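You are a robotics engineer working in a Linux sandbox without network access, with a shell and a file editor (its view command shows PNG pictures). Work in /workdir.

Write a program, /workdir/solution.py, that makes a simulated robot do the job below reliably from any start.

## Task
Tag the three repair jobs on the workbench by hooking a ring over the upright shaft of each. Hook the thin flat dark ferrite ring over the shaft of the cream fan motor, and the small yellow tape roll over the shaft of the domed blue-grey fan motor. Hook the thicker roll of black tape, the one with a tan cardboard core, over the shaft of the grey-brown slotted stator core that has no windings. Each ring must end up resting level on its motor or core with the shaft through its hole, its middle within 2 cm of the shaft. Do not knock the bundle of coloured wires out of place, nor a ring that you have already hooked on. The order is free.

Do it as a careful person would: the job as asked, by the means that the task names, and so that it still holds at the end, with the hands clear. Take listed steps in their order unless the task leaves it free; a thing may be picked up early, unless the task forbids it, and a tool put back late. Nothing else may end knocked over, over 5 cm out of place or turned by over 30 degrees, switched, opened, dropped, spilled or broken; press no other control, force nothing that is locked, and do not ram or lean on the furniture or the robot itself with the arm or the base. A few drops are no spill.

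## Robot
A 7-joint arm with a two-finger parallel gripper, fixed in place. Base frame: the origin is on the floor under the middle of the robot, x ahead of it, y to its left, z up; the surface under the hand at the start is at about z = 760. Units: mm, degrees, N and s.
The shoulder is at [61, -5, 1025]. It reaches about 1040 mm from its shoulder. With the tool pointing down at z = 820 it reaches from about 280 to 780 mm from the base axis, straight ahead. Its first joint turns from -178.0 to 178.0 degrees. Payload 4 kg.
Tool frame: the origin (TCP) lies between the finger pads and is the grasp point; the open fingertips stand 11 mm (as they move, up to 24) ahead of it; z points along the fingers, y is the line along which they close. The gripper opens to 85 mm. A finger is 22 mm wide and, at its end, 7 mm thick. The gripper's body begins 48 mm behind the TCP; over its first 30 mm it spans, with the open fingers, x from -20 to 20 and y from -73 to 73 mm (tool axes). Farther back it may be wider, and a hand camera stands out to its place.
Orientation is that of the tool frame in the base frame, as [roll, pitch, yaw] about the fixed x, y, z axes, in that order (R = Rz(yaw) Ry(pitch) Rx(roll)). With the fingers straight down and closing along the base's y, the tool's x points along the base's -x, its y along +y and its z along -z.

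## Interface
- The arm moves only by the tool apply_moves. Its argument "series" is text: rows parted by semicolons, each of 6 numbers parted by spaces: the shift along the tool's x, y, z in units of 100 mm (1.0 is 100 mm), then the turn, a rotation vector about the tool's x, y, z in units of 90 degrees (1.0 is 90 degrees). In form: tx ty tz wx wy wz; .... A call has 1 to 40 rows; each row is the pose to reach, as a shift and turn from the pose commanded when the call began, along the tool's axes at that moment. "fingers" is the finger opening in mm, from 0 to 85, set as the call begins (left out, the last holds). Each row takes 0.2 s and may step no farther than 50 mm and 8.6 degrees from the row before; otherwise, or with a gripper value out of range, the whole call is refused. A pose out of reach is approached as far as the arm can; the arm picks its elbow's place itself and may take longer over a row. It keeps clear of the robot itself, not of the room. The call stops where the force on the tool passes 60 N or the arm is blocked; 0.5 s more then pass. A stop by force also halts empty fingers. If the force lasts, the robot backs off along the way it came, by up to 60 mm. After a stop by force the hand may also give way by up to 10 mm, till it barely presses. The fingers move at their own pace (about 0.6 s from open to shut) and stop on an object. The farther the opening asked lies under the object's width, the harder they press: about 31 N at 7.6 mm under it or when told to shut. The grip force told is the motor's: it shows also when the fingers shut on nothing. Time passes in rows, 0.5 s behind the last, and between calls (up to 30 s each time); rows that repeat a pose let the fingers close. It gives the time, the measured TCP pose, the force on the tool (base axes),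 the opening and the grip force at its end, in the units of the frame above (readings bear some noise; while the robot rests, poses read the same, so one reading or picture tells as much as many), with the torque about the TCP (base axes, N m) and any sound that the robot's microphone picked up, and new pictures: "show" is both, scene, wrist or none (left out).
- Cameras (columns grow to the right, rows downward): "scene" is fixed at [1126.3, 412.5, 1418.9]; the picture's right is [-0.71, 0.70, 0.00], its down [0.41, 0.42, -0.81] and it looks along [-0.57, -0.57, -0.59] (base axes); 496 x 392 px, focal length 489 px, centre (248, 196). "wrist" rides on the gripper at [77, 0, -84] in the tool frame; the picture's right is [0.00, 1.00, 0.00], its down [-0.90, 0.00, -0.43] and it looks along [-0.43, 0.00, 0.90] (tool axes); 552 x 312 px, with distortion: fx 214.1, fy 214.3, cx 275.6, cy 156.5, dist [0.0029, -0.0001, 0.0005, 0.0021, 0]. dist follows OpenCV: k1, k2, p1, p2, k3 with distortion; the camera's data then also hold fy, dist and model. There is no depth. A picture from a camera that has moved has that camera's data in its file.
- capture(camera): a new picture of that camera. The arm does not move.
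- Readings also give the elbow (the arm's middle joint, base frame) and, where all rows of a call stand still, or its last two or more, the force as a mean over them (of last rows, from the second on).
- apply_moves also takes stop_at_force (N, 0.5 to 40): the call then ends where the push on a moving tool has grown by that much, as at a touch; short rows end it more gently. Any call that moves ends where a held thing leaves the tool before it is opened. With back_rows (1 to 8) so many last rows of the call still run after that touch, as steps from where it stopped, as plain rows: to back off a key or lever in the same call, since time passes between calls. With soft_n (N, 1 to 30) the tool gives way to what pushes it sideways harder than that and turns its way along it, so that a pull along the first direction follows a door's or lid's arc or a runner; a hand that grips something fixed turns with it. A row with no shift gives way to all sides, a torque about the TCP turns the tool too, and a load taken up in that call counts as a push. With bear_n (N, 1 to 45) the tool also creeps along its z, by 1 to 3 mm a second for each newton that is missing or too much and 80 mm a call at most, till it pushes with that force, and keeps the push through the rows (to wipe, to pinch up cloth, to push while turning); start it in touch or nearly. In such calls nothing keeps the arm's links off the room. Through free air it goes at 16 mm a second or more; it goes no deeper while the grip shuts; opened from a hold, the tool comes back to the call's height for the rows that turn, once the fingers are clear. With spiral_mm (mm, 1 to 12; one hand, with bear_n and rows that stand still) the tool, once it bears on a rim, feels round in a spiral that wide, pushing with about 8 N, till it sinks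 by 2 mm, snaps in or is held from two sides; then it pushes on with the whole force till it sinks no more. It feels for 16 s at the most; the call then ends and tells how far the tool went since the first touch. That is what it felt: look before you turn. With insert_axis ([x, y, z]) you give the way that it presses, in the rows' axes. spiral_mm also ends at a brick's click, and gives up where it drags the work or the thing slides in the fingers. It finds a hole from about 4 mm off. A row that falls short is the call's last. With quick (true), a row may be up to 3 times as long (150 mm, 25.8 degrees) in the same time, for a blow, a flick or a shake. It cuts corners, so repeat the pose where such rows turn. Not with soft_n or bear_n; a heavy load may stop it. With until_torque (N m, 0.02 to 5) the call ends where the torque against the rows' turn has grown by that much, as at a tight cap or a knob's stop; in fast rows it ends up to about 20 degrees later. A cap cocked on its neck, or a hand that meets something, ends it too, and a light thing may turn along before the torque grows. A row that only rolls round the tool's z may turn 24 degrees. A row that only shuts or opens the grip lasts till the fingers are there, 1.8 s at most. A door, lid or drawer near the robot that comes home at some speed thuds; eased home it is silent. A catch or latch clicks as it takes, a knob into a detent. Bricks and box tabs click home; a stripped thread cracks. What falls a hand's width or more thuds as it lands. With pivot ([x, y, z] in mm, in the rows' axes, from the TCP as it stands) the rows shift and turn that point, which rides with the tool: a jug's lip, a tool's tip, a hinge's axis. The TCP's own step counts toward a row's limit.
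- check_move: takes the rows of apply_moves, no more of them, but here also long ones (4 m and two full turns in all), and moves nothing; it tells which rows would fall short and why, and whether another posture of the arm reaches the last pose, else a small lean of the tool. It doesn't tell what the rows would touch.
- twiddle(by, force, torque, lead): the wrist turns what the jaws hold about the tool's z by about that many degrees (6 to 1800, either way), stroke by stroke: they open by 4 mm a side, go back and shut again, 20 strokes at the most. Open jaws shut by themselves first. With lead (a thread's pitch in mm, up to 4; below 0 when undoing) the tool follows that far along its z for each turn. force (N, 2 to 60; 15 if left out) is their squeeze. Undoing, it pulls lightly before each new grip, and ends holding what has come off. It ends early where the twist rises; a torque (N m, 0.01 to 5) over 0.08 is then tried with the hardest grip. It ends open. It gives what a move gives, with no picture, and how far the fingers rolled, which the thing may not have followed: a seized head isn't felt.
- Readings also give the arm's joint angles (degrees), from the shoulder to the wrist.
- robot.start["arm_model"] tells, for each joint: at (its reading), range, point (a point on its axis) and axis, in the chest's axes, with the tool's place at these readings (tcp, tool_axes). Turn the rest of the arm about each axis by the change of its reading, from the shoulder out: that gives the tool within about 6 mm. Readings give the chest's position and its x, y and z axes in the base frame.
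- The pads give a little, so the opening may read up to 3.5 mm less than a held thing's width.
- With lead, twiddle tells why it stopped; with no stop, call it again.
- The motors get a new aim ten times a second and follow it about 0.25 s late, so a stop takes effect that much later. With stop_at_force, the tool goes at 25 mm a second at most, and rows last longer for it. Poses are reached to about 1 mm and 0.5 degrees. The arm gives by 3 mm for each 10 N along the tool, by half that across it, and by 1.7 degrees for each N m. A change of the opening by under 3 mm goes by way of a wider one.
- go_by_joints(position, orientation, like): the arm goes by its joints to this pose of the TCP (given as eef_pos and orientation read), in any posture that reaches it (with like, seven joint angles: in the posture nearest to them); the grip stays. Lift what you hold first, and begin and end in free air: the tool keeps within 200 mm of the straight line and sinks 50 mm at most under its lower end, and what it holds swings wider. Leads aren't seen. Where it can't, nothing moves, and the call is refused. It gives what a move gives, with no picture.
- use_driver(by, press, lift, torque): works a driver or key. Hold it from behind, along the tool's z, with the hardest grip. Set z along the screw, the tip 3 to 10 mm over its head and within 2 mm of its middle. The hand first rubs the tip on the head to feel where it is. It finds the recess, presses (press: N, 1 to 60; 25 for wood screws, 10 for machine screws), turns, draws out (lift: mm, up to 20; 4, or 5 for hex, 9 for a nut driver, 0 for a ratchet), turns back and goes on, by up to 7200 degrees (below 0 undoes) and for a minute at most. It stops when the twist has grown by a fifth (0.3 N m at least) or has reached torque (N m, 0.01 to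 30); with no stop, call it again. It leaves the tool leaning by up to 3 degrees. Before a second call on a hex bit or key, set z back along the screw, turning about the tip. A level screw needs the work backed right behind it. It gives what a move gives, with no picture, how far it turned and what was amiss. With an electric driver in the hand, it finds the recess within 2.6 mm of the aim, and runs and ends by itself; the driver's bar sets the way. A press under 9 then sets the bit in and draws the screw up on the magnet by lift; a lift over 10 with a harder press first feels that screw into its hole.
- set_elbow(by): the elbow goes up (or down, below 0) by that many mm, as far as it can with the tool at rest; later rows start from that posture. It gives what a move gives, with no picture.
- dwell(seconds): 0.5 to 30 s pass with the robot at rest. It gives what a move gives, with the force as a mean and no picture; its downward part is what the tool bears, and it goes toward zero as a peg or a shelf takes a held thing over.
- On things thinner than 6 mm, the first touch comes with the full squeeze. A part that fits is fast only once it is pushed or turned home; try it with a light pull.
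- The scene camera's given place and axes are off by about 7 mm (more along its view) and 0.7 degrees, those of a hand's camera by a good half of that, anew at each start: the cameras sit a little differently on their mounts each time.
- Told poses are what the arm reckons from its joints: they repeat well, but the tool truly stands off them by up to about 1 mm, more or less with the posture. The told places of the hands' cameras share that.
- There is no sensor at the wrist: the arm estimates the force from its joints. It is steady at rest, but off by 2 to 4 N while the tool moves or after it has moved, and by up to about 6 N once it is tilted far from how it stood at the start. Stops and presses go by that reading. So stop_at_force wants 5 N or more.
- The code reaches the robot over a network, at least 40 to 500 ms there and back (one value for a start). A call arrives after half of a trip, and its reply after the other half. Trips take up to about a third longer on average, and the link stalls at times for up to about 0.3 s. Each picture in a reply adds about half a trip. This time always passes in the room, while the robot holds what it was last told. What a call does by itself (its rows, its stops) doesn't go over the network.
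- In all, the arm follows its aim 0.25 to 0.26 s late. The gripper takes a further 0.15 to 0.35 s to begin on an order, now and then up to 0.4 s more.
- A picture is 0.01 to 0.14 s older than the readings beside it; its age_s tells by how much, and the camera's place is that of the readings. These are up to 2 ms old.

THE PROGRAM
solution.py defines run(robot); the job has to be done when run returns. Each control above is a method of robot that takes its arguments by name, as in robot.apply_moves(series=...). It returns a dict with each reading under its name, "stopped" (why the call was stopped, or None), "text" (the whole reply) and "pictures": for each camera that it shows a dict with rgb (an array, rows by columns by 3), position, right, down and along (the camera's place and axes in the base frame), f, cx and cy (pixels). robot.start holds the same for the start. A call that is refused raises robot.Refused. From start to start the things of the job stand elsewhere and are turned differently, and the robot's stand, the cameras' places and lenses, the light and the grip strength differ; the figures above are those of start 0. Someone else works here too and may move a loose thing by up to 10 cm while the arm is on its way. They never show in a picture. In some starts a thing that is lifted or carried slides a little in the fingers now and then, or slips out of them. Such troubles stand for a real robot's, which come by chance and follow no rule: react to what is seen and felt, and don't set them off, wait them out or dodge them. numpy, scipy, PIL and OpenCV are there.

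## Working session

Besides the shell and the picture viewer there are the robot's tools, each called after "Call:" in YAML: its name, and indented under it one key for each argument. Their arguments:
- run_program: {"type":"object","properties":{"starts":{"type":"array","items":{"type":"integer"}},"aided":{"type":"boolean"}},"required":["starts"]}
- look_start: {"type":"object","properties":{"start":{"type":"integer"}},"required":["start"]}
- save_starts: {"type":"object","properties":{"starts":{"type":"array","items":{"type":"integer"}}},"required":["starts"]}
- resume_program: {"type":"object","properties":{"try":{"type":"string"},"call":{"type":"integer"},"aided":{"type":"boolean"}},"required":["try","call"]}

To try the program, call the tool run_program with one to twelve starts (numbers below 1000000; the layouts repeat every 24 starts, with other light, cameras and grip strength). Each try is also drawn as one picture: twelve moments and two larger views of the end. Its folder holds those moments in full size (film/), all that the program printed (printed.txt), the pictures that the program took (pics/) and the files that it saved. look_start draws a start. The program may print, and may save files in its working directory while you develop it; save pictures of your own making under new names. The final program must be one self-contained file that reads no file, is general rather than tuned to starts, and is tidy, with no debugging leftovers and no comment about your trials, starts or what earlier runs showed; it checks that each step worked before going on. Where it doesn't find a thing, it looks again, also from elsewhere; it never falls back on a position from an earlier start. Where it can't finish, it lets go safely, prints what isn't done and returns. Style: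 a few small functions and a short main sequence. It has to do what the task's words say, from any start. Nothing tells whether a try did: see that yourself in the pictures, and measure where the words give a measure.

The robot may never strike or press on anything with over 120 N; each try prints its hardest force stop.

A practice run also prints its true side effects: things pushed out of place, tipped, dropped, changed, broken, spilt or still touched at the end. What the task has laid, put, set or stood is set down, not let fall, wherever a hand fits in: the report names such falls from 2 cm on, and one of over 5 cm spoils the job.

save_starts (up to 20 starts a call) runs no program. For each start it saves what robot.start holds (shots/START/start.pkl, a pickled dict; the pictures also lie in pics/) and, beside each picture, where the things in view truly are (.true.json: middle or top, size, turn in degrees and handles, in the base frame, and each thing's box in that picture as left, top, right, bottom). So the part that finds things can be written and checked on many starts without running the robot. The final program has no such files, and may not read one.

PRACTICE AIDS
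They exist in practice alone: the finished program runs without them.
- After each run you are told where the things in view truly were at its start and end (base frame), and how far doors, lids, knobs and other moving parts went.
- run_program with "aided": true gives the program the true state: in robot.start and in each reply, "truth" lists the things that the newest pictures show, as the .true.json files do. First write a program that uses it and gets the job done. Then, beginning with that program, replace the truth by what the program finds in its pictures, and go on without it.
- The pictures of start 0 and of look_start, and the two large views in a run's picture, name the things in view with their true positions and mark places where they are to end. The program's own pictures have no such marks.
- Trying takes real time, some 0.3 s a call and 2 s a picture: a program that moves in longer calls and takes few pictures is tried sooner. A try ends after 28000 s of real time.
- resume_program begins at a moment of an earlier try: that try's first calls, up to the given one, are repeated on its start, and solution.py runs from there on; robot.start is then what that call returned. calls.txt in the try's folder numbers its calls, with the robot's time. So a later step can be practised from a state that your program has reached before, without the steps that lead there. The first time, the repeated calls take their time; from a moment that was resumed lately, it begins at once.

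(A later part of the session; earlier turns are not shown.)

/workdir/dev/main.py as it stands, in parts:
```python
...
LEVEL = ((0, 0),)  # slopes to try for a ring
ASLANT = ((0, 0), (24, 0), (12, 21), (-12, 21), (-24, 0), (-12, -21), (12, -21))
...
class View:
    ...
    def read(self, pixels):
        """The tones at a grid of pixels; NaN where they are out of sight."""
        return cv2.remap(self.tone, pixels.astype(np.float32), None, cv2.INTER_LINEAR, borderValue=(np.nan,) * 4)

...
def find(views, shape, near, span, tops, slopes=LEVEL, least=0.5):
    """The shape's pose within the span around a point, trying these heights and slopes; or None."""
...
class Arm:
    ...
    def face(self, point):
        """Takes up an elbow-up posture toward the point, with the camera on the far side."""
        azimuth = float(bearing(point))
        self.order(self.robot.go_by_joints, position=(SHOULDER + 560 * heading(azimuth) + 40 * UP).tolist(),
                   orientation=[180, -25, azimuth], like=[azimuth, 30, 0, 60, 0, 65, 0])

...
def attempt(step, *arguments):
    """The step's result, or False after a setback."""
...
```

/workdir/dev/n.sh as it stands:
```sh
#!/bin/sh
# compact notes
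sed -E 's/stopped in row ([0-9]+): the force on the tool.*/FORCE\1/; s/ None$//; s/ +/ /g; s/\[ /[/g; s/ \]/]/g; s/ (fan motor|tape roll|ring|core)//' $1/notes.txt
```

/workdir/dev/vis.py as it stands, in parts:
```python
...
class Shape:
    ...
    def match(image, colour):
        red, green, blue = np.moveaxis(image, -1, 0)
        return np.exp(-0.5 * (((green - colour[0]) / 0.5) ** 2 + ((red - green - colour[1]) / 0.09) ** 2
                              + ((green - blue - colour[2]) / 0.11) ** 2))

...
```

```bash
cd /workdir; for s in 31 33 34; do echo == $s; sh dev/n.sh runs/014_start$s | grep -E "find yellow|DROP" | cut -c1-100; done; echo; cat runs/01[12]*/notes.txt | grep " find " | python3 -c "
import sys,re,collections
R=collections.defaultdict(list)
for l in sys.stdin:
    m=re.match(r'#(\d+) find (.*?) ([\d.]+) ([\d.]+) \[(.*)\]',l)
    if not m: continue
    p=list(map(float,m[5].split())); s=float(m[3])
    if s<0.05: continue
    R[m[2],'post' if 'motor' in m[2] or 'stator' in m[2] else 'held' if p[2]>900 else 'seat' if p[2]>850 else 'table'].append((s,float(m[4])))
for k,v in sorted(R.items()): print(k,len(v),'score',min(v)[0],'share',min(x[1] for x in v))
"
```

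```text
== 31
#8 find yellow 0.69 1. [860.01 235.45 802.07 0.28 0.06]
#18 find yellow 0.69 0.98 [859.78 235.55 802.18 0.32 0.06]
#20 find yellow 0.63 0.97 [860.02 235.71 802.42 0.47 0.46]
#27 DROP at [856.4 233.5 930.7]
#39 find yellow 0.02 0. nan
#39 find yellow 0.68 1. [858.58 233.26 802.5 0.04 0.03]
#41 find yellow 0.62 0.95 [858.92 233.44 802.83 -0.17 0.14]
#49 find yellow 0.2 0.83 [750.88 171.44 937.86 -0.29 -0.65]
#55 find yellow 0.57 0.96 [750.01 172.94 885.81 -1.05 -0.13]
== 33
#8 find yellow 0.68 1. [860.25 236.32 801.96 0.37 0.07]
#18 find yellow 0.63 0.99 [860.23 236.35 801.94 0.42 0.09]
#20 find yellow 0.58 0.97 [860.25 236.59 802.25 0.28 0.12]
#27 DROP at [847.5 233.2 969.2]
#38 find yellow 0.01 0. nan
#38 find yellow 0.08 0. nan
#38 find yellow 0.14 0. nan
#45 find yellow 0.09 0. nan
#45 find yellow 0.18 0.71 [589.75 239. 780.75 11.96 -20.55]
#50 find yellow 0.17 0.77 [589.34 238.62 784.12 11.86 -20.35]
#52 find yellow 0.2 0.54 [589.09 238.77 781.68 11.56 -17.29]
#66 find yellow 0.15 0.76 [590.04 238.8 784.16 11.78 -20.19]
#68 find yellow 0.2 0.51 [589.67 239.03 781.85 11.14 -17.35]
#82 find yellow 0.15 0.74 [589.97 238.82 783.72 11.69 -20.03]
#84 find yellow 0.2 0.52 [589.85 238.16 788.56 11.42 -19.84]
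== 34
#8 find yellow 0.67 0.99 [859.19 -164.48 801.21 0.49 0.05]
#18 find yellow 0.67 1. [858.93 -164.62 802.27 0.54 0.08]
#20 find yellow 0.6 0.98 [859.36 -164.48 802.31 0.38 0.14]
#27 DROP at [841.1 -161.1 950.6]
#38 find yellow 0.01 0. nan
#38 find yellow 0.67 1. [842.93 -160.84 802.45 0.12 0.09]
#40 find yellow 0.65 0.97 [843.04 -161.1 802.89 0.21 0.46]
#58 find yellow 0.01 0. nan
#58 find yellow 0.1 0. nan
#58 find yellow 0.14 0. nan
#65 find yellow 0.11 0. nan
#65 find yellow 0.21 0.74 [587.87 -201.85 781.61 -11.84 -16.2]
#70 find yellow 0.19 0.76 [587.74 -201.81 782.08 -11.77 -16.14]
#72 find yellow 0.28 0.51 [588.14 -202.09 787.59 -11.8 -16.35]
#88 find yellow 0.01 0. nan
#88 find yellow 0.17 0.49 [737.92 -57.8 786.95 -0.01 0.07]
#88 find yellow 0.24 0.69 [564.51 -288.3 782.7 17.38 0.04]
#93 find yellow 0.22 0.74 [564.15 -286.42 785.85 17.12 0.]
#95 find yellow 0.15 0.48 [564.72 -284.78 782.96 17.27 -0.03]

('black tape roll', 'held') 20 score 0.39 share 0.91
('black tape roll', 'seat') 40 score 0.49 share 0.83
('black tape roll', 'table') 71 score 0.55 share 0.82
('blue-grey fan motor', 'post') 81 score 0.36 share 0.71
('cream fan motor', 'post') 91 score 0.22 share 0.6
('ferrite ring', 'held') 20 score 0.38 share 0.54
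('ferrite ring', 'seat') 40 score 0.49 share 0.75
('ferrite ring', 'table') 78 score 0.49 share 0.82
('stator core', 'post') 84 score 0.27 share 0.71
('yellow tape roll', 'held') 21 score 0.18 share 0.78
('yellow tape roll', 'seat') 40 score 0.46 share 0.84
('yellow tape roll', 'table') 62 score 0.55 share 0.77
```

```bash
cd /workdir; cat dev/build.sh; wc -l dev/main.py; sed -n 1,380p dev/main.py
```

```text
#!/bin/sh
cd /workdir
if [ "$1" = final ]; then grep -v '# DEV$' dev/main.py > solution.py
elif [ "$1" = drop ]; then cat dev/main.py dev/debug.py dev/drop.py > solution.py; echo "_DROP = $2; _MORE = $3" >> solution.py
else cat dev/main.py dev/debug.py > solution.py; fi
python3 -c "import ast;ast.parse(open('solution.py').read())" && wc -l solution.py
726 dev/main.py
"""Hooks three rings over the shafts of two fan motors and a stator core."""
import itertools
from dataclasses import dataclass
from operator import itemgetter

import cv2
import numpy as np
from scipy import ndimage, signal
from scipy.optimize import least_squares
from scipy.spatial.transform import Rotation

UP = np.array([0.0, 0.0, 1.0])
BENCH, CLEAR = 762.0, 955.0  # heights of the work surface and of the TCP in transit
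SHOULDER, REACH, WRIST = np.array([60.0, 0.0, 1025.0]), 725.0, 309.5
CAMERA = np.array([77.0, 0.0, -84.0])
CAMERA_AXES = Rotation.from_euler("YZ", [-25.5, 90], degrees=True).as_matrix()
FITTINGS = (((60, 96), (-17, 17), (-88, -70)), ((40, 78), (-48, 48), (-135, -120)),
            ((-55, -28), (-18, 18), (-112, -72)))  # boxes on the hand: their spans in the tool's x, y and z
PLAY, SQUEEZE = 10.0, 12.0  # finger opening over and under a ring's width
ROOMY, DOUBT = 8.0, 3.0  # clearance of the hand that is ample, and how well clearances are known
LEVEL = ((0, 0),)  # slopes to try for a ring
ASLANT = ((0, 0), (24, 0), (12, 21), (-12, 21), (-24, 0), (-12, -21), (12, -21))

# Places to look from: ahead of and beside the target, turn, tilt and height of the hand.
SURVEY = ((-40, 0, 0, 25, 1050), (-40, 110, -45, 25, 1020), (-150, 60, 20, 38, 1020), (-150, -60, -20, 38, 1020),
          (-40, -110, 45, 25, 1020), (0, 0, 0, 5, 1000), (40, 0, 0, 25, 1000))
CLOSE_UP = tuple((ahead, side, 0, 25, 945) for ahead, side in ((-55, 0), (-55, 35), (-55, -35), (-90, 5), (-20, -5)))


@dataclass(frozen=True)
class Shape:
    """A round thing, placed by a pose: the middle of its top face and two slopes in degrees.

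    Circles are (radius, rise over that face, depth of the dark wall under it: negative if it faces
    in). Bands are (radius, colour) on that face. Seat and shaft are rises over it, too.
    """
    name: str
    height: float
    circles: tuple
    bands: tuple
    seat: float = 0
    shaft: float = 0
    slots: float = 0

    @property
    def radius(self):
        return self.circles[0][0]

    @property
    def thin(self):
        return self.height < 12


# Colours are logarithms: green against the picture's mean, red over green, green over blue.
DARK, TAN, OCHRE = (-0.3, 0.01, 0.02), (0.1, 0.10, 0.17), (0.1, 0.16, 0.32)
IVORY, SLATE, BROWN = (0.45, 0.10, 0.23), (0.1, -0.07, 0.02), (-0.1, 0.13, 0.13)
FERRITE = Shape("ferrite ring", 8, ((31.5, 0, 6.5), (13.3, 0, -6.5)), ((18.5, DARK), (26, DARK)))
YELLOW = Shape("yellow tape roll", 30, ((21.5, 0, 0), (16.6, 0, 0)), ((19, OCHRE),))
BLACK = Shape("black tape roll", 19, ((31, 0, 19), (20.4, 0, 0), (17.2, 0, 0)), ((26, DARK), (18.8, TAN)))
CREAM = Shape("cream fan motor", 54, ((78, 0, 0), (47, 22, 0)), ((70, IVORY), (45, IVORY)), seat=48, shaft=81)
GREY = Shape("blue-grey fan motor", 54, ((83, 0, 0), (66, 3, 0), (51, 19, 0)), ((74, SLATE), (45, SLATE)),
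             seat=40, shaft=80)
STATOR = Shape("stator core", 86, ((50, 0, 0),), ((33, BROWN), (47.5, BROWN)), shaft=43, slots=43)
JOBS = {FERRITE: CREAM, YELLOW: GREY, BLACK: STATOR}


class Setback(Exception):
    """A step did not work."""


# ---------------------------------------------------------------- geometry

def heading(azimuth):
    return np.stack([np.cos(np.radians(azimuth)), np.sin(np.radians(azimuth)), 0 * azimuth], -1)


def bearing(point):
    return np.degrees(np.arctan2(point[1] - SHOULDER[1], point[0] - SHOULDER[0]))


def apart(a, b):
    return np.hypot(a[0] - b[0], a[1] - b[1])


def circle(radius, count=48):
    return radius * heading(np.arange(count) * 360 / count)


def sloped(slopes):
    return Rotation.from_rotvec([*slopes, 0], degrees=True)


def lean(azimuth, tilt):
    """Fingers down and tilted toward the azimuth, with the camera on that side."""
    return Rotation.from_euler("xyz", [180, -tilt, azimuth], degrees=True)


def within_reach(position, rotation):
    """The position, drawn in toward the robot as far as the arm's length demands."""
    wrist = position - rotation.apply([0, 0, WRIST]) - SHOULDER
    excess = np.hypot(*wrist[:2]) - np.sqrt(REACH ** 2 - wrist[2] ** 2)
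    return position - max(excess, 0) * heading(bearing(wrist + SHOULDER))


def tip_length(opening):
    """How far the fingertips stand ahead of the TCP: they advance as they shut."""
    return np.sqrt(57.15 ** 2 - (opening / 2 - 5) ** 2) - 32.1


def finger_sections(opening):
    """Cross sections (z, half width in x, inner y, outer y) of one finger, from its tip back."""
    tip, y = tip_length(opening), opening / 2
    return np.array([(tip, 11, y, y + 7), (tip - 5, 11, y, y + 7), (tip - 7, 11, y, y + 14),
                     (tip - 34, 11, y, y + 25), (tip - 38, 19, y, y + 27),
                     (tip - 47, 19, y - 6, y + 31), (-85, 19, 5, 68)])


def hand_points(opening):
    """Points on the fingers, the gripper's body and its fittings, in the tool frame."""
    sections = finger_sections(opening)
    sections = np.vstack([np.linspace(a, b, int((a[0] - b[0]) / 5) + 2) for a, b in zip(sections, sections[1:])])
    fingers = [(x, side * y, z) for z, half, inner, outer in sections for side in (-1, 1)
               for x in np.linspace(-half, half, 4) for y in np.linspace(inner, outer, 3)]
    body = [circle(39 if z > -140 else 50, 24) + z * UP for z in range(-80, -200, -12)]
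    fittings = [list(itertools.product(*(np.linspace(a, b, (b - a) // 10 + 2) for a, b in box))) for box in FITTINGS]
    return np.vstack([fingers, *body, *fittings])


def hand_pose(pose, azimuth, tilt, opening, depth):
    """The hand's pose that has the fingertips' lower corners so deep under the middle of a ring."""
    rotation = sloped(pose[3:]) * lean(azimuth, tilt)
    corner = pose[:3] - sloped(pose[3:]).apply(4 * heading(azimuth) + depth * UP)
    return corner - rotation.apply([-11, 0, tip_length(opening)]), rotation


# ---------------------------------------------------------------- pictures

class View:
    """One picture without its lens distortion, and the geometry that ties it to the base frame."""

    def __init__(self, picture, opening=None, mount=np.zeros(6)):
        self.position = np.array(picture["position"])
        self.told = np.column_stack([picture["right"], picture["down"], picture["along"]])
        self.lens = np.array([[picture["f"], 0, picture["cx"] - 0.5],
                              [0, picture.get("fy", picture["f"]), picture["cy"] - 0.5], [0, 0, 1]])
        maps = cv2.initUndistortRectifyMap(self.lens, np.array(picture.get("dist", np.zeros(5)), float), None,
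                                           self.lens, picture["rgb"].shape[1::-1], cv2.CV_32FC1)
        self.rgb = cv2.remap(picture["rgb"], *maps, cv2.INTER_CUBIC, borderMode=cv2.BORDER_REPLICATE)
        self.correct(mount)
        self.tone = np.log(cv2.GaussianBlur(self.rgb.astype(np.float32), (0, 0), 0.7) + 20)
        if opening is not None:
            self.hide_fingers(opening)
        self.tone -= np.nanmean(self.tone)

    def correct(self, mount):
        """Applies the camera's shift (mm) and turn (degrees) on its mount."""
        self.origin = self.position + self.told @ mount[:3]
        self.to_image = self.lens @ (self.told @ Rotation.from_rotvec(mount[3:], degrees=True).as_matrix()).T
        self.to_ray = np.linalg.inv(self.to_image)

    def pixels(self, points):
        scaled = (points - self.origin) @ self.to_image.T
        return scaled[..., :2] / np.maximum(scaled[..., 2:], 1)

    def rays(self, pixels):
        return pixels @ self.to_ray[:, :2].T + self.to_ray[:, 2]

    def read(self, pixels):
        """The tones at a grid of pixels; NaN where they are out of sight."""
        return cv2.remap(self.tone, pixels.astype(np.float32), None, cv2.INTER_LINEAR, borderValue=(np.nan,) * 4)

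    def warp(self, to_ray, size):
        """The tones on a grid whose (column, row, 1) the matrix turns into rays from this camera."""
        return cv2.warpPerspective(self.tone, self.to_image @ to_ray, size, borderValue=(np.nan,) * 4,
                                   flags=cv2.INTER_LINEAR | cv2.WARP_INVERSE_MAP)

    def hide(self, points):
        """Blanks out what the hull of these points covers."""
        mask = np.zeros(self.tone.shape[:2], np.uint8)
        cv2.fillConvexPoly(mask, cv2.convexHull(self.pixels(points).round().astype(np.int32)), 1)
        self.tone[cv2.dilate(mask, np.ones((5, 5))) > 0] = np.nan

    def hide_fingers(self, opening):
        sections = finger_sections(opening)
        for side, pair in itertools.product((-1, 1), zip(sections, sections[1:])):
            corners = np.array([(x, side * y, z) for z, half, *ys in pair for x in (-half, half) for y in ys])
            self.hide(self.position + (corners - CAMERA) @ CAMERA_AXES @ self.told.T)


def calibrate(views):
    """The hand camera's error on its mount, from features that several views share."""
    sift, features, pairs = cv2.SIFT_create(contrastThreshold=0.02, enable_precise_upscale=True), [], []
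    for view in views:
        grey = cv2.cvtColor(view.rgb, cv2.COLOR_RGB2GRAY)
        keys, codes = sift.detectAndCompute(grey, np.isfinite(view.tone[..., 0]).astype(np.uint8))
        if len(keys) > 8:
            features.append((view, np.array([key.pt for key in keys]), codes))
    for (a, at_a, codes_a), (b, at_b, codes_b) in itertools.combinations(features, 2):
        links = np.array([(best.queryIdx, best.trainIdx) for best, other in
                          cv2.BFMatcher().knnMatch(codes_a, codes_b, k=2) if best.distance < 0.7 * other.distance])
        if len(links) > 8 and np.linalg.norm(a.origin - b.origin) > 25:
            pairs.append((a, b, at_a[links[:, 0]], at_b[links[:, 1]]))

    def misses(mount):
        for view in views:
            view.correct(mount)
        out = [mount[:3] / 8, mount[3:] / 0.8]
        for a, b, at_a, at_b in pairs:
            normal, ray = np.cross(b.origin - a.origin, a.rays(at_a)), b.rays(at_b)
            out.append((normal * ray).sum(1) / np.linalg.norm(normal @ b.to_ray[:, :2], axis=1))
        return np.concatenate(out)

    mount = least_squares(misses, np.zeros(6), loss="cauchy", f_scale=0.5).x
    misses(mount)
    return mount


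# ---------------------------------------------------------------- finding round things

def grain(image):
    """The direction of edges, as complex numbers of twice the angle."""
    dy, dx = np.gradient(image, axis=(0, 1))
    return ((dx + 1j * dy) ** 2).sum(-1) * (1 / ((dx * dx + dy * dy).sum(-1) + 0.008))


def colour_match(image, colour):
    red, green, blue = np.moveaxis(image, -1, 0)
    return np.exp(-0.5 * (((green - colour[0]) / 0.5) ** 2 + ((red - green - colour[1]) / 0.09) ** 2
                          + ((green - blue - colour[2]) / 0.11) ** 2))


def likeness(views, shape, pose, span, cell):
    """The best score of the shape within the span around a pose and in its plane, and that pose."""
    axes, rim = sloped(pose[3:]).as_matrix().T, int(shape.radius / cell) + 4
    half = int(span / cell) + rim
    across, corner = cell * axes[:2].T, pose[:3] - half * cell * (axes[0] + axes[1])
    x, y = np.meshgrid(*[np.arange(-rim, rim + 1) * cell] * 2)

    def around(images, radius, waves=0):
        mean = np.nansum(images, 0) / np.maximum(np.isfinite(images).sum(0), len(images) / 2)
        band = np.exp(-0.5 * ((np.hypot(x, y) - radius) / (0.7 * cell)) ** 2)
        return signal.correlate(mean, band / band.sum() * np.exp(1j * waves * np.arctan2(y, x)), "valid", "fft")

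    flats = {rise: [view.warp(np.c_[across, corner + rise * axes[2] - view.origin], (2 * half + 1,) * 2)
                    for view in views] for rise in {rise for _, rise, _ in shape.circles}}
    grains = {rise: [grain(flat) for flat in flats[rise]] for rise in flats}
    edges = [around(grains[rise], radius, 2).real for radius, rise, _ in shape.circles]
    if shape.slots:
        edges.append(around(np.abs(grains[0]), shape.slots).real ** 2)
    colours = [around([colour_match(flat, colour) for flat in flats[0]], radius).real for radius, colour in shape.bands]
    score = np.prod([np.prod(np.maximum(cues, 0), 0) ** (1 / len(cues)) for cues in (edges, colours)], 0)
    row, column = np.unravel_index(score.argmax(), score.shape)
    return score[row, column], np.r_[corner + across @ (column + rim, row + rim), pose[3:]]


def outline(view, shape, pose):
    """Pixels along the shape's edges as this view would see them, and the edges' normals."""
    outward, axis = sloped(pose[3:]).apply(circle(1)), sloped(pose[3:]).apply(UP)
    points = []
    for radius, rise, wall in shape.circles:
        rim = pose[:3] + radius * outward + rise * axis
        wall_shows = wall * ((view.origin - rim) * outward).sum(1, keepdims=True) > 0
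        points.append(rim - abs(wall) * wall_shows * axis)
    pixels = view.pixels(np.array(points))
    normals = (view.pixels(points + np.cross(axis, outward)) - pixels)[..., ::-1] * [1, -1]
    return pixels.reshape(-1, 2), (normals / np.linalg.norm(normals, axis=-1, keepdims=True)).reshape(-1, 2)


def nearest_edges(view, pixels, normals, window):
    """The picture's edges next to these pixels, and their weights: NaN where out of sight."""
    steps = np.arange(-6, 6.01, 0.2)
    profile = view.read(pixels[:, None] + steps[:, None] * normals[:, None])
    profile = np.exp(profile - np.nan_to_num(profile).mean(1, keepdims=True))
    strength = np.linalg.norm(ndimage.gaussian_filter1d(profile, 2, axis=1, order=1), axis=2)
    known = np.nan_to_num(strength)
    peaks = known * (known == ndimage.maximum_filter1d(known, 5, axis=1))
    best = (peaks * np.exp(-0.5 * (steps / window) ** 2)).argmax(1)
    weights = np.minimum(peaks[np.arange(len(best)), best] / 0.024, 1) + 0 * strength[:, len(steps) // 2]
    return pixels + steps[best, None] * normals, normals, weights


def refine(views, shape, guess):
    """Fits the pose to the pictures' edges; also gives the share of the outline that agrees."""
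    pose, stiffness = guess, np.array([0.01, 0.01, 0.05] + [50 if shape.shaft else len(views)] * 2)
    for window in (2.5, 1.5, 1.0):
        at, normals, weights = map(np.concatenate, zip(*[
            nearest_edges(view, *outline(view, shape, pose), window) for view in views]))
        seen = np.isfinite(weights)

        def misses(trial):
            return ((np.vstack([outline(view, shape, trial)[0] for view in views]) - at) * normals).sum(1)[seen]

        pose = least_squares(lambda trial: np.r_[weights[seen] * np.arcsinh(misses(trial) / 0.4),
                                                 stiffness * (trial - guess)],
                             pose, loss="soft_l1", xtol=1e-5, ftol=1e-3).x
    return ((abs(misses(pose)) < 1) * weights[seen]).sum() / max(seen.sum(), len(seen) / 3), pose


def find(views, shape, near, span, tops, slopes=LEVEL, least=0.5):
    """The shape's pose within the span around a point, trying these heights and slopes; or None."""
    guesses = [max((likeness(views, shape, np.r_[near[:2], top, slope], span, 2.0) for top in tops), key=itemgetter(0))
               for slope in slopes]
    fits = [refine(views, shape, guess) for score, guess in guesses if score > 0.14]
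    share, pose = max(fits, key=itemgetter(0), default=(0, None))
    note("find", shape.name, max(guesses, key=itemgetter(0))[0], share, pose)  # DEV
    return pose if share > least else None


def seek(views, shape, near, span):
    """Looks for the shape on the bench, and for a ring also on top of or leaning on other things."""
    top = BENCH + shape.height
    if shape.shaft:
        return find(views, shape, near, span, [top])
    pose = find(views, shape, near, span, [top, top + 9], least=0.7)
    return find(views, shape, near, span, np.arange(top, 915, 9), ASLANT, least=0.6) if pose is None else pose


# ---------------------------------------------------------------- free space

def smooth_costs(costs, tone):
    """Adds to each pixel's cost for each height those of its neighbours; jumps are cheap at edges."""
    total = np.zeros_like(costs)
    for axis, way in itertools.product((0, 1), (1, -1)):
        lines, sums, tones = (np.moveaxis(array, axis, 0)[::way] for array in (costs, total, tone))
        jumps = 0.1 + 1.2 * np.exp(-abs(np.diff(tones, axis=0, prepend=tones[:1])).sum(2, keepdims=True) / 0.15)
        path = lines[0]
        for line, line_sum, jump in zip(lines, sums, jumps):
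            path = path - path.min(1, keepdims=True)
            path = line + np.minimum(np.minimum(path, cv2.erode(path, np.ones((1, 3))) + 0.03), jump)
            line_sum += path
    return total


def surface(views):
    """The points that the first view shows, by stereo with the others."""
    (first, *others), levels = views, np.arange(BENCH - 5, BENCH + 145, 2.5)
    size = first.tone.shape[1::-1]

    def cost(view, level):
        parallax = np.eye(3) + np.outer(first.origin - view.origin, UP) / (level - first.origin[2])
        gap = view.warp(parallax @ first.to_ray, size) - first.tone
        gap -= cv2.blur(np.clip(np.nan_to_num(gap), -0.08, 0.08), (25, 25))
        return cv2.blur(np.minimum(np.nan_to_num(abs(gap) @ np.ones(3, np.float32), nan=0.15), 0.2), (3, 3))

    costs = np.stack([np.sort([cost(view, level) for view in others], 0)[:-1].mean(0) for level in levels], -1)
    costs[..., levels > BENCH + 4] += 0.01
    best = cv2.filterSpeckles(smooth_costs(costs, np.nan_to_num(first.tone)).argmin(2).astype(np.int16), 0, 80, 2)[0]
    rays = first.rays(np.indices(size).T)
    points = first.origin + rays * ((levels[best] - first.origin[2]) / rays[..., 2])[..., None]
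    witnesses = sum(np.isfinite(view.read(view.pixels(points))[..., 0]) for view in others)
    return points[(witnesses > 2) & np.isfinite(first.tone[..., 0])]


class Space:
    """The room around a ring that lies, or is to lie, at a pose."""
    CELL, SIZE = 2.0, (180, 180, 110)

    def __init__(self, points, ring, pose, places):
        self.corner = np.r_[pose[:2] - self.CELL * self.SIZE[0] / 2, BENCH]
        cells = ((points - self.corner)[:, :2] / self.CELL).round().astype(int)
        inside = ((cells >= 0) & (cells < self.SIZE[:2])).all(1)
        heights, grid = np.zeros(self.SIZE[:2]), np.indices(self.SIZE[:2]) * self.CELL + self.corner[:2, None, None]
        np.maximum.at(heights, tuple(cells[inside].T), points[inside, 2])
        heights = ndimage.grey_opening(ndimage.grey_closing(heights, 3), 2)
        heights[apart(grid, pose) < ring.radius + 2 + ring.height / 4] = 0
        for post in places.keys() & JOBS.values():
            for radius, rise, _ in (*post.circles, (8, post.shaft, 0)):
                heights = np.maximum(heights, (apart(grid, places[post]) < radius) * (places[post][2] + rise))
        heights[heights < pose[2] - ring.height + 7] = 0
        free = heights[..., None] < BENCH + np.arange(self.SIZE[2]) * self.CELL
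        self.heights = heights  # DEV
        outside, inside = (ndimage.distance_transform_edt(cells, self.CELL) for cells in (free, ~free))
        self.distance = np.where(free, outside - self.CELL / 2, self.CELL / 2 - inside)

    def clearance(self, points):
        cells = (points.reshape(-1, 3) - self.corner) / self.CELL
        return ndimage.map_coordinates(self.distance, cells.T, order=1, mode="nearest").min()

    def hand_clearance(self, hand, position, rotation, straight):
        """The clearance on the way down to a pose whose last stretch is straight down; -inf if too far."""
```

```bash
cd /workdir; sed -n 380,760p dev/main.py
```

```text
        """The clearance on the way down to a pose whose last stretch is straight down; -inf if too far."""
        if apart(position, within_reach(position + straight * UP, rotation)) > 0.5:
            return -np.inf
        path = np.array([within_reach(position + rise * UP, rotation) for rise in (0, 20, 50, 100)])
        return self.clearance(rotation.apply(hand) + path[:, None])


def grip_depth(ring):
    return min(ring.height - 1, 12)


def best_azimuths(space, ring, pose, straight):
    """For each tilt of the hand, the (merit, azimuth) with which it best comes down around the ring."""
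    hand, best = hand_points(2 * ring.radius + PLAY), {}
    for tilt, turn in itertools.product(range(10, 41, 5), range(-100, 101, 5)):
        azimuth = bearing(pose) + turn
        room = space.hand_clearance(hand, *hand_pose(pose, azimuth, tilt, 2 * ring.radius, grip_depth(ring)), straight)
        merit = min(room, ROOMY) + 0.1 * min(room, 2 * ROOMY) - abs(turn) / 100 - abs(tilt - 15) / 20
        best[tilt] = max(best.get(tilt, (-np.inf, 0)), (merit, azimuth))
    return best


def plan_placings(space, ring, post, seat):
    """For each tilt of the grip, the hand's (merit, azimuth, tilt) at the shaft: a thin ring may go on aslant."""
    best = best_azimuths(space, ring, seat, straight=post.shaft - post.seat + 10)
    return {tilt: max((best[tilt + slant][0] - slant / 2, best[tilt + slant][1], tilt + slant)
                      for slant in (0, 5 * ring.thin) if tilt + slant in best) for tilt in best}


def plan_grip(space, ring, pose, placings):
    """The (merit, azimuth, tilt) of the best grip whose tilt also suits the shaft."""
    picks = best_azimuths(space, ring, pose, straight=15)
    tilt = max(picks, key=lambda tilt: min(picks[tilt][0], placings[tilt][0]) + 0.1 * (picks[tilt][0] + placings[tilt][0]))
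    return *picks[tilt], tilt


def plan_drag(space, ring, pose, placings):
    """The (merit, azimuth, tilt, length) of the best pull that brings a hemmed-in ring into the open."""
    hand, options = hand_points(0), [(-np.inf, 0, 0, 0)]
    for azimuth, length in itertools.product(bearing(pose) + np.arange(-50, 51, 10), (35, 50, 65)):
        path = -np.linspace(0, length, 6)[:, None] * heading(azimuth)
        room, tilt = max((min(space.hand_clearance(hand, position + shift, rotation, 15) for shift in path), tilt)
                         for tilt in (20, 25, 30) for position, rotation in [hand_pose(pose, azimuth, tilt, 0, 4.5)])
        room = min(room, space.clearance(pose[:3] - 3 * UP + circle(ring.radius) + path[1:, None]) + DOUBT)
        if room > DOUBT:
            merit = plan_grip(space, ring, pose + np.r_[path[-1], 0, 0], placings)[0]
            options.append((min(merit, room) + 0.1 * (merit + min(room, 2 * ROOMY)), azimuth, tilt, length))
    return max(options)


def seat_pose(points, ring, post, place):
    """Where the ring is to lie: around the shaft, but shunning what stands close beside it."""
    pose = place + np.r_[(post.seat + ring.height) * UP, 0, 0]
    away = place[:2] - points[points[:, 2] > place[2] + post.seat + 15, :2]
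    distance = np.linalg.norm(away, axis=1)
    away = away[(distance > 16) & (distance < ring.radius + 12)]
    note("beside", len(away), away.mean(0) if len(away) else 0)  # DEV
    if len(away) > 250:
        pose[:2] += 3.5 * away.mean(0) / np.linalg.norm(away.mean(0))
    return pose


# ---------------------------------------------------------------- the arm

class Arm:
    """The robot's moves in the base frame, and its newest readings."""

    def __init__(self, robot):
        self.robot, self.mount = robot, None
        self.update(robot.start)

    def update(self, reply):
        self.reply, self.position = reply, np.array(reply["eef_pos"], float)
        self.rotation = Rotation.from_euler("xyz", reply["orientation"], degrees=True)

    def order(self, control, **arguments):
        try:
            self.update(control(**arguments))
        except self.robot.Refused as refusal:
            raise Setback(refusal) from refusal

    def face(self, point):
        """Takes up an elbow-up posture toward the point, with the camera on the far side."""
        azimuth = float(bearing(point))
        self.order(self.robot.go_by_joints, position=(SHOULDER + 560 * heading(azimuth) + 40 * UP).tolist(),
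                   orientation=[180, -25, azimuth], like=[azimuth, 30, 0, 60, 0, 65, 0])

    def glide(self, position, rotation=None, step=40, hold=1, **options):
        """Moves toward a pose as directly as the arm's reach allows; tells whether it was not stopped."""
        back = self.rotation.inv()
        shift = position - self.position
        turn = np.zeros(3) if rotation is None else (back * rotation).as_rotvec(degrees=True)
        count = min(int(max(np.linalg.norm(shift) / step, np.linalg.norm(turn) / 6)) + 1, 40 - hold)
        rows = []
        for share in np.minimum(np.arange(1, count + hold + 1) / count, 1):
            turned = self.rotation * Rotation.from_rotvec(share * turn, degrees=True)
            goal = within_reach(self.position + share * shift, turned)
            rows.append(" ".join(f"{n:.5f}" for n in (*back.apply(goal - self.position) / 100, *share * turn / 90)))
        self.order(self.robot.apply_moves, series="; ".join(rows), **options)
        return not self.reply["stopped"]

    def move(self, position, rotation=None, **options):
        if not self.glide(position, rotation, **options):
            raise Setback(self.reply["stopped"])

    def lower(self, position, rotation, step):
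        """Feels its way down to a pose, and gives the height that is left where it meets something."""
        self.glide(position, rotation, step=step, stop_at_force=6)
        return self.position[2] - position[2]

    def rise(self, height=CLEAR):
        if self.position[2] < height - 20:
            self.move(np.r_[self.position[:2], height], step=20)

    def travel(self, position, rotation, height=CLEAR, **options):
        """Goes up, and across to the spot over a position."""
        self.rise(height)
        self.move(within_reach(np.r_[position[:2], height], rotation), rotation, step=30, **options)

    def set_fingers(self, opening):
        self.move(self.position, hold=4, fingers=opening)

    def holds(self, ring):
        return abs(self.reply["gripper_width"] - 2 * ring.radius + 1) < 4 and self.reply["grip_force"] > 8

    def look(self, position, rotation, **options):
        self.move(within_reach(position, rotation), rotation, step=30, hold=2, show="wrist", **options)
        return View(self.reply["pictures"]["wrist"], self.reply["gripper_width"],
                    np.zeros(6) if self.mount is None else self.mount)

    def look_around(self, point, spots):
        self.rise()
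        azimuth = bearing(point)
        return [self.look(np.r_[point[:2], height] + ahead * heading(azimuth) + side * heading(azimuth + 90),
                          lean(azimuth + turn, tilt), fingers=85) for ahead, side, turn, tilt, height in spots]


# ---------------------------------------------------------------- knowing where things are

class Bench:
    """Where the motors, the core and the rings were last seen."""

    def __init__(self, arm):
        self.arm, self.places = arm, {}
        scene = View(arm.reply["pictures"]["scene"])
        aim = scene.origin + scene.told[:, 2] * (BENCH - scene.origin[2]) / scene.told[2, 2]
        self.middle = np.median([likeness([scene], post, np.r_[aim[:2], BENCH + post.height, 0, 0], 600, 3.0)[1][:3]
                                 for post in JOBS.values()], 0)

    def survey(self, wanted):
        """Looks over the bench from above, and farther afield until the wanted thing is found."""
        for ahead, side in ((-30, 0), (-60, 220), (-60, -220), (-220, 0)):
            centre = self.middle + ahead * heading(bearing(self.middle)) + side * heading(bearing(self.middle) + 90)
            views = self.arm.look_around(centre, SURVEY)
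            if self.arm.mount is None:
                self.arm.mount = calibrate(views)
                note("mount", self.arm.mount)  # DEV
            for shape in (*JOBS, *JOBS.values()):
                if shape not in self.places and (pose := seek(views, shape, centre, 350)) is not None:
                    self.places[shape] = pose
            if wanted in self.places:
                return
        raise Setback(f"the {wanted.name} is nowhere to be seen")

    def inspect(self, shape, spots=CLOSE_UP):
        """Measures a thing's pose from right above it, following it if it has moved; gives the views."""
        for _ in range(4):
            if shape not in self.places:
                self.survey(shape)
            last = self.places.pop(shape)
            views = self.arm.look_around(last, spots)
            pose = find(views, shape, last, 20, [last[2]], [last[3:]], least=0.7)
            pose = seek(views, shape, last, 150) if pose is None else pose
            if pose is not None:
                self.places[shape] = pose
                if apart(pose, last) < 25:
                    return views
        raise Setback(f"the {shape.name} could not be measured")

    def is_hooked(self, ring):
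        """Whether the ring is seen to rest level on its seat, around the shaft."""
        post = JOBS[ring]
        if {ring, post} <= self.places.keys() and apart(self.places[ring], self.places[post]) > 60:
            return False
        views, place = self.inspect(post, CLOSE_UP[1:3]), self.places[post]
        top = place[2] + post.seat + ring.height
        pose = find(views, ring, place, 20, [top - 4, top + 4])
        if pose is None:
            return False
        self.places[ring] = pose
        return apart(pose, place) < 12 and abs(pose[2] - top) < 8 and np.hypot(*pose[3:]) < 12


# ---------------------------------------------------------------- handling the rings

def approach(arm, ring, pose, azimuth, tilt, opening, depth):
    """Brings the fingertips down at a ring after a last look at it; gives its pose as then seen."""
    position, rotation = hand_pose(pose, azimuth, tilt, opening, depth)
    arm.travel(position, rotation, fingers=2 * ring.radius + PLAY)
    above = within_reach(position + 70 * UP, rotation)
    seen = find([arm.look(above, rotation)], ring, pose, 10, [pose[2]], [pose[3:]])
    if seen is None or apart(seen, pose) > 5:
        raise Setback(f"the {ring.name} has moved")
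    pose = np.r_[seen[:2], pose[2:]]
    position, rotation = hand_pose(pose, azimuth, tilt, opening, depth)
    arm.set_fingers(opening)
    if arm.lower(position + 10 * UP, rotation, step=5) > 5 or arm.lower(position, rotation, step=1.5) > 7:
        raise Setback(f"the fingers met something over the {ring.name}")
    return pose


def drag(arm, ring, pose, azimuth, tilt, length):
    """Slides a ring back with the corner of the shut fingers in its hole; gives its new pose."""
    approach(arm, ring, pose, azimuth, tilt, 0, 4.5)
    way = -length * heading(azimuth)
    arm.glide(arm.position + way - 4 * heading(azimuth), step=4, stop_at_force=8)
    arm.move(arm.position + 3 * heading(azimuth) + 15 * UP)
    return pose + np.r_[way, 0, 0]


def pick(arm, ring, pose, azimuth, tilt):
    """Takes a ring by its outside, a thin one after touching its support; gives it in the tool frame."""
    width = 2 * ring.radius
    pose = approach(arm, ring, pose, azimuth, tilt, width + PLAY, grip_depth(ring) + (4 if ring.thin else 1))
    advance = arm.rotation.apply([0, 0, tip_length(width) - tip_length(width + PLAY)])
    arm.move(arm.position - advance + 0.8 * UP)
    arm.set_fingers(width - SQUEEZE)
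    if not arm.holds(ring):
        raise Setback(f"the fingers missed the {ring.name}")
    return arm.rotation.inv().apply(pose[:3] - arm.position) * [1, 0, 1]


def sight(arm, view, ring, held, post, place):
    """From one picture: the held ring's place in the tool frame, and how far the post is off its place."""
    guess = arm.position + arm.rotation.apply(held)
    pose = find([view], ring, guess, 16, guess[2] + np.array([-8, -3, 2]))
    if pose is None or np.hypot(*pose[3:]) > 16:
        raise Setback(f"the {ring.name} has slipped in the fingers")
    view.hide(pose[:3] + np.vstack([circle(ring.radius + 1), circle(ring.radius + 1) - ring.height * UP]))
    share, seen = refine([view], post, place)
    note("sight", share, seen)  # DEV
    if share < 0.5 or apart(seen, place) > 5:
        raise Setback(f"the {post.name} has moved")
    return arm.rotation.inv().apply(pose[:3] - arm.position), np.r_[(seen - place)[:2], 0]


def feel_down(arm, ring, position, rotation):
    """Lowers the held ring to its seat, trying a little to the side wherever it catches."""
    for nudge in (np.zeros(3), *circle(2.5, 6), np.zeros(3), *circle(4.5, 8), np.zeros(3)):
        arm.move(np.r_[(position + nudge)[:2], arm.position[2] + 4], rotation)
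        left = arm.lower(position + nudge - 8 * UP, rotation, step=2.5) - 8
        note("left", left, nudge)  # DEV
        if not arm.holds(ring):
            raise Setback(f"the {ring.name} has slipped from the fingers")
        if left < 11:
            return
    raise Setback(f"the {ring.name} does not go down over the shaft")


def put_on_shaft(arm, ring, held, post, place, seat, rotation):
    """Carries the ring over the shaft, takes aim and sets it on its seat."""
    hover = np.r_[seat[:2], place[2] + post.shaft + ring.height + 12] - rotation.apply(held)
    arm.travel(hover, rotation, height=hover[2] + 20)
    held, error = sight(arm, arm.look(hover, rotation), ring, held, post, place)
    feel_down(arm, ring, seat[:3] + error - rotation.apply(held), rotation)


def let_go(arm, ring):
    arm.set_fingers(2 * ring.radius + PLAY)
    arm.rise()


def put_back(arm, position, rotation):
    """Sets the held ring down where it was taken."""
    arm.travel(position, rotation, height=CLEAR + 15)
    arm.move(position + 40 * UP, rotation, step=20)
    arm.lower(position - 3 * UP, rotation, step=2.5)


def make_room(arm, bench, ring, placings, post_points):
    """Finds a grip on the ring with room for the hand, pulling the ring into the open if need be."""
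    for _ in range(3):
        points, pose = np.vstack([surface(bench.inspect(ring)), post_points]), bench.places[ring]
        if np.hypot(*pose[3:]) < 10:
            pose[3:] = 0
        space = Space(points, ring, pose, bench.places)
        merit, azimuth, tilt = plan_grip(space, ring, pose, placings)
        note("grip", merit, azimuth, tilt, placings[tilt], space=space)  # DEV
        if merit < ROOMY - 3 and pose[2] - ring.height < BENCH + 5:
            better, *pull = plan_drag(space, ring, pose, placings)
            note("drag", better, pull)  # DEV
            if better > merit + 2:
                bench.places[ring] = drag(arm, ring, pose, *pull)
                continue
        if merit > -DOUBT:
            return pose, azimuth, tilt
    raise Setback(f"there is no room to take the {ring.name}")


def hook(arm, bench, ring):
    """Takes one ring and sets it over its shaft."""
    post = JOBS[ring]
    points, place = surface(bench.inspect(post)), bench.places[post]
    seat = seat_pose(points, ring, post, place)
    space = Space(points, ring, seat, bench.places)
    placings = plan_placings(space, ring, post, seat)
    note("placings", [(t, *v) for t, v in placings.items()], space=space)  # DEV
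    pose, azimuth, tilt = make_room(arm, bench, ring, placings, points[apart(points.T, place) < post.radius - 10])
    held = pick(arm, ring, pose, azimuth, tilt)
    taken_at = arm.position, arm.rotation
    try:
        put_on_shaft(arm, ring, held, post, place, seat, lean(*placings[tilt][1:]))
    except Setback:
        if arm.holds(ring):
            put_back(arm, *taken_at)
        raise
    finally:
        bench.places[ring] = np.r_[arm.position + arm.rotation.apply(held), 0, 0]
        let_go(arm, ring)


def attempt(step, *arguments):
    """The step's result, or False after a setback."""
    try:
        return step(*arguments)
    except Setback as setback:
        print(f"Setback: {setback}")
        return False


def run(robot):
    arm = Arm(robot)
    bench = Bench(arm)
    attempt(arm.face, bench.middle)
    undone = list(JOBS)
    for _ in range(3):
        for ring in undone:
            for _ in range(4):
                attempt(hook, arm, bench, ring)
                if attempt(bench.is_hooked, ring):
                    break
        undone = [ring for ring in reversed(JOBS) if not attempt(bench.is_hooked, ring)]
        if not undone:
            break
    attempt(arm.rise, CLEAR + 100)
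    for ring in undone:
        print(f"Not done: the {ring.name} is not on the {JOBS[ring].name}.")
```

```bash
cd /workdir; cp dev/main.py dev/main_v13.py; python3 - <<'EOF'
p='dev/main.py'
s=open(p).read()
def rep(a,b):
    global s
    assert s.count(a)==1,(a,s.count(a))
    s=s.replace(a,b)
rep('''def find(views, shape, near, span, tops, slopes=LEVEL, least=0.5):
    """The shape's pose within the span around a point, trying these heights and slopes; or None."""
''','''def find(views, shape, near, span, tops, slopes=LEVEL, min_score=0.14, min_share=0.5):
    """The shape's pose within the span around a point, trying these heights and slopes; or None."""
''')
rep('if score > 0.14]','if score > min_score]')
rep('return pose if share > least else None','return pose if share > min_share else None')
rep('''    pose = find(views, shape, near, span, [top, top + 9], least=0.7)
    return find(views, shape, near, span, np.arange(top, 915, 9), ASLANT, least=0.6) if pose is None else pose
''','''    pose = find(views, shape, near, span, [top, top + 9], min_score=0.28, min_share=0.7)
    if pose is None:
        pose = find(views, shape, near, span, np.arange(top, 915, 9), ASLANT, min_score=0.28, min_share=0.6)
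    return pose
''')
rep('[last[3:]], least=0.7)','[last[3:]], min_share=0.7)')
rep('''                if attempt(bench.is_hooked, ring):
                    break
''','''                if attempt(bench.is_hooked, ring) or ring not in bench.places:
                    break
''')
rep('''    tilt = max(picks, key=lambda tilt: min(picks[tilt][0], placings[tilt][0]) + 0.1 * (picks[tilt][0] + placings[tilt][0]))
    return *picks[tilt], tilt
''','''    merits = {tilt: (picks[tilt][0], placings[tilt][0]) for tilt in picks}
    tilt = max(merits, key=lambda tilt: min(merits[tilt]) + 0.1 * sum(merits[tilt]))
    return *picks[tilt], tilt
''')
rep('''    in). Bands are (radius, colour) on that face. Seat and shaft are rises over it, too.
''','''    in). Bands are (radius, colour) on that face. Seat and shaft are the rises of the place where a
    ring rests and of the shaft's end. Slots is the radius at which the face is slotted.
''')
open(p,'w').write(s)
EOF
awk 'length>120{print FILENAME": "FNR": "length}' dev/main.py; cat dev/drop.py; cat dev/debug.py; cat dev/s.sh dev/n.sh; grep -n "least" dev/*.py | grep -v main_v | grep -v least_squares
```

```text
# ---- forced drop of one ring (development only)
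_DROP = YELLOW
_rng = np.random.default_rng()
_P0 = _Proxy
class _Proxy(_P0):
    def __init__(s, robot):
        _P0.__init__(s, robot); s._left = int(np.random.default_rng(int(robot.start["pictures"]["scene"]["rgb"].sum())).integers(2, 26)); s._held = False
    def apply_moves(s, **kw):
        call = _P0.__getattr__(s, "apply_moves")
        rows = kw["series"].split(";")
        if s._held and s._left is not None and "fingers" not in kw:
            if len(rows) >= s._left:
                call(series=";".join(rows[:s._left])); s._left = None
                rep = dict(call(series="0 0 0 0 0 0;" * 5 + "0 0 0 0 0 0", fingers=2 * _DROP.radius + 6))
                note("DROP at", rep["eef_pos"]); rep["stopped"] = "the held thing left the tool"; s._held = False
                return rep
            s._left -= len(rows)
        rep = call(**kw)
        s._held = abs(rep["gripper_width"] - 2 * _DROP.radius + 1) < 4 and rep["grip_force"] > 8
        return rep
def _run(robot):
    arm = Arm(robot); bench = Bench(arm); arm.face(bench.middle)
    attempt(hook, arm, bench, _DROP)
    for k in range(_MORE):
        if attempt(bench.is_hooked, _DROP): break
        attempt(hook, arm, bench, _DROP)
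    if not _MORE:
        arm.look_around(bench.places[_DROP], CLOSE_UP); arm.look_around(bench.places[_DROP], SURVEY)


# ---- development only
import pickle as _pk, time as _time
_LOG = {"calls": [], "notes": []}
def _fmt(a):
    if isinstance(a, str): return a
    try: return np.array2string(np.array(a, float), precision=2, suppress_small=True, max_line_width=400).replace("\n", "")
    except Exception: return repr(a)
def note(*args, space=None):
    line = "#%d " % len(_LOG["calls"]) + " ".join(_fmt(a) for a in args)
    _LOG["notes"].append(line)
    if space is not None:
        im = cv2.applyColorMap(np.clip((space.heights[::-1, ::-1] - 750) * 1.7, 0, 255).astype("u1"), cv2.COLORMAP_TURBO)
        cv2.imwrite("space_%03d.png" % len(_LOG["calls"]), cv2.resize(im, None, fx=2, fy=2, interpolation=0))
class _Proxy:
    def __init__(s, robot): s._r = robot; s._w = 85; s.start = robot.start; s.Refused = robot.Refused; _LOG["start"] = dict(robot.start)
    def __getattr__(s, name):
        def call(**kw):
            if sum(bool(c[2].get("pictures")) for c in _LOG["calls"]) > 150: raise RuntimeError("picture budget")
            rep = getattr(s._r, name)(**kw)
            _LOG["calls"].append((name, kw, dict(rep)))
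            if "stop_at_force" in kw or rep["stopped"] or abs(rep["gripper_width"] - s._w) > 3 and rep["gripper_width"] < 84:
                note("   at", rep["eef_pos"], rep["orientation"], "F", rep["wrist_force"], "w", rep["gripper_width"], rep["grip_force"], str(rep["stopped"])[:90])
            s._w = rep["gripper_width"]
            return rep
        return call
_run = run
def run(robot):
    t = _time.process_time(); w = _time.time()
    try: _run(_Proxy(robot))
    finally:
        note("cpu", sum(bool(c[2].get("pictures")) for c in _LOG["calls"]), _time.time() - w, _time.process_time() - t)
        _pk.dump(_LOG, open("log.pkl", "wb")); open("notes.txt", "w").write("\n".join(_LOG["notes"]) + "\n")
#!/bin/sh
# one-line summaries of runs
for r in /workdir/runs/$1*; do echo "== ${r##*start}: $(sh /workdir/dev/n.sh $r | grep -E 'left|grip|drag|cpu' | sed -E 's/ \[0\. 0\. 0\.\]//; s/^#[0-9]+ //; s/(grip [^[]*)\[.*/\1/' | cut -c1-60 | tr '\n' ';')"; done
#!/bin/sh
# compact notes
sed -E 's/stopped in row ([0-9]+): the force on the tool.*/FORCE\1/; s/ None$//; s/ +/ /g; s/\[ /[/g; s/ \]/]/g; s/ (fan motor|tape roll|ring|core)//' $1/notes.txt
```

```bash
cd /workdir; python3 - <<'EOF'
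p='dev/drop.py'
s=open(p).read()
s=s.replace('''def _run(robot):
    arm''','''_main = _run
def _run(robot):
    if _MORE < 0: return _main(robot)
    arm''')
open(p,'w').write(s)
p='dev/debug.py'
s=open(p).read()
s=s.replace("> 150:","> 260:")
open(p,'w').write(s)
EOF
sh dev/build.sh drop FERRITE 3; ls runs | tail -14
```

```text
796 solution.py
012_start38
012_start9
013_start24
013_start25
013_start27
013_start29
013_start30
013_start31
013_start32
013_start33
014_start30
014_start31
014_start33
014_start34
```

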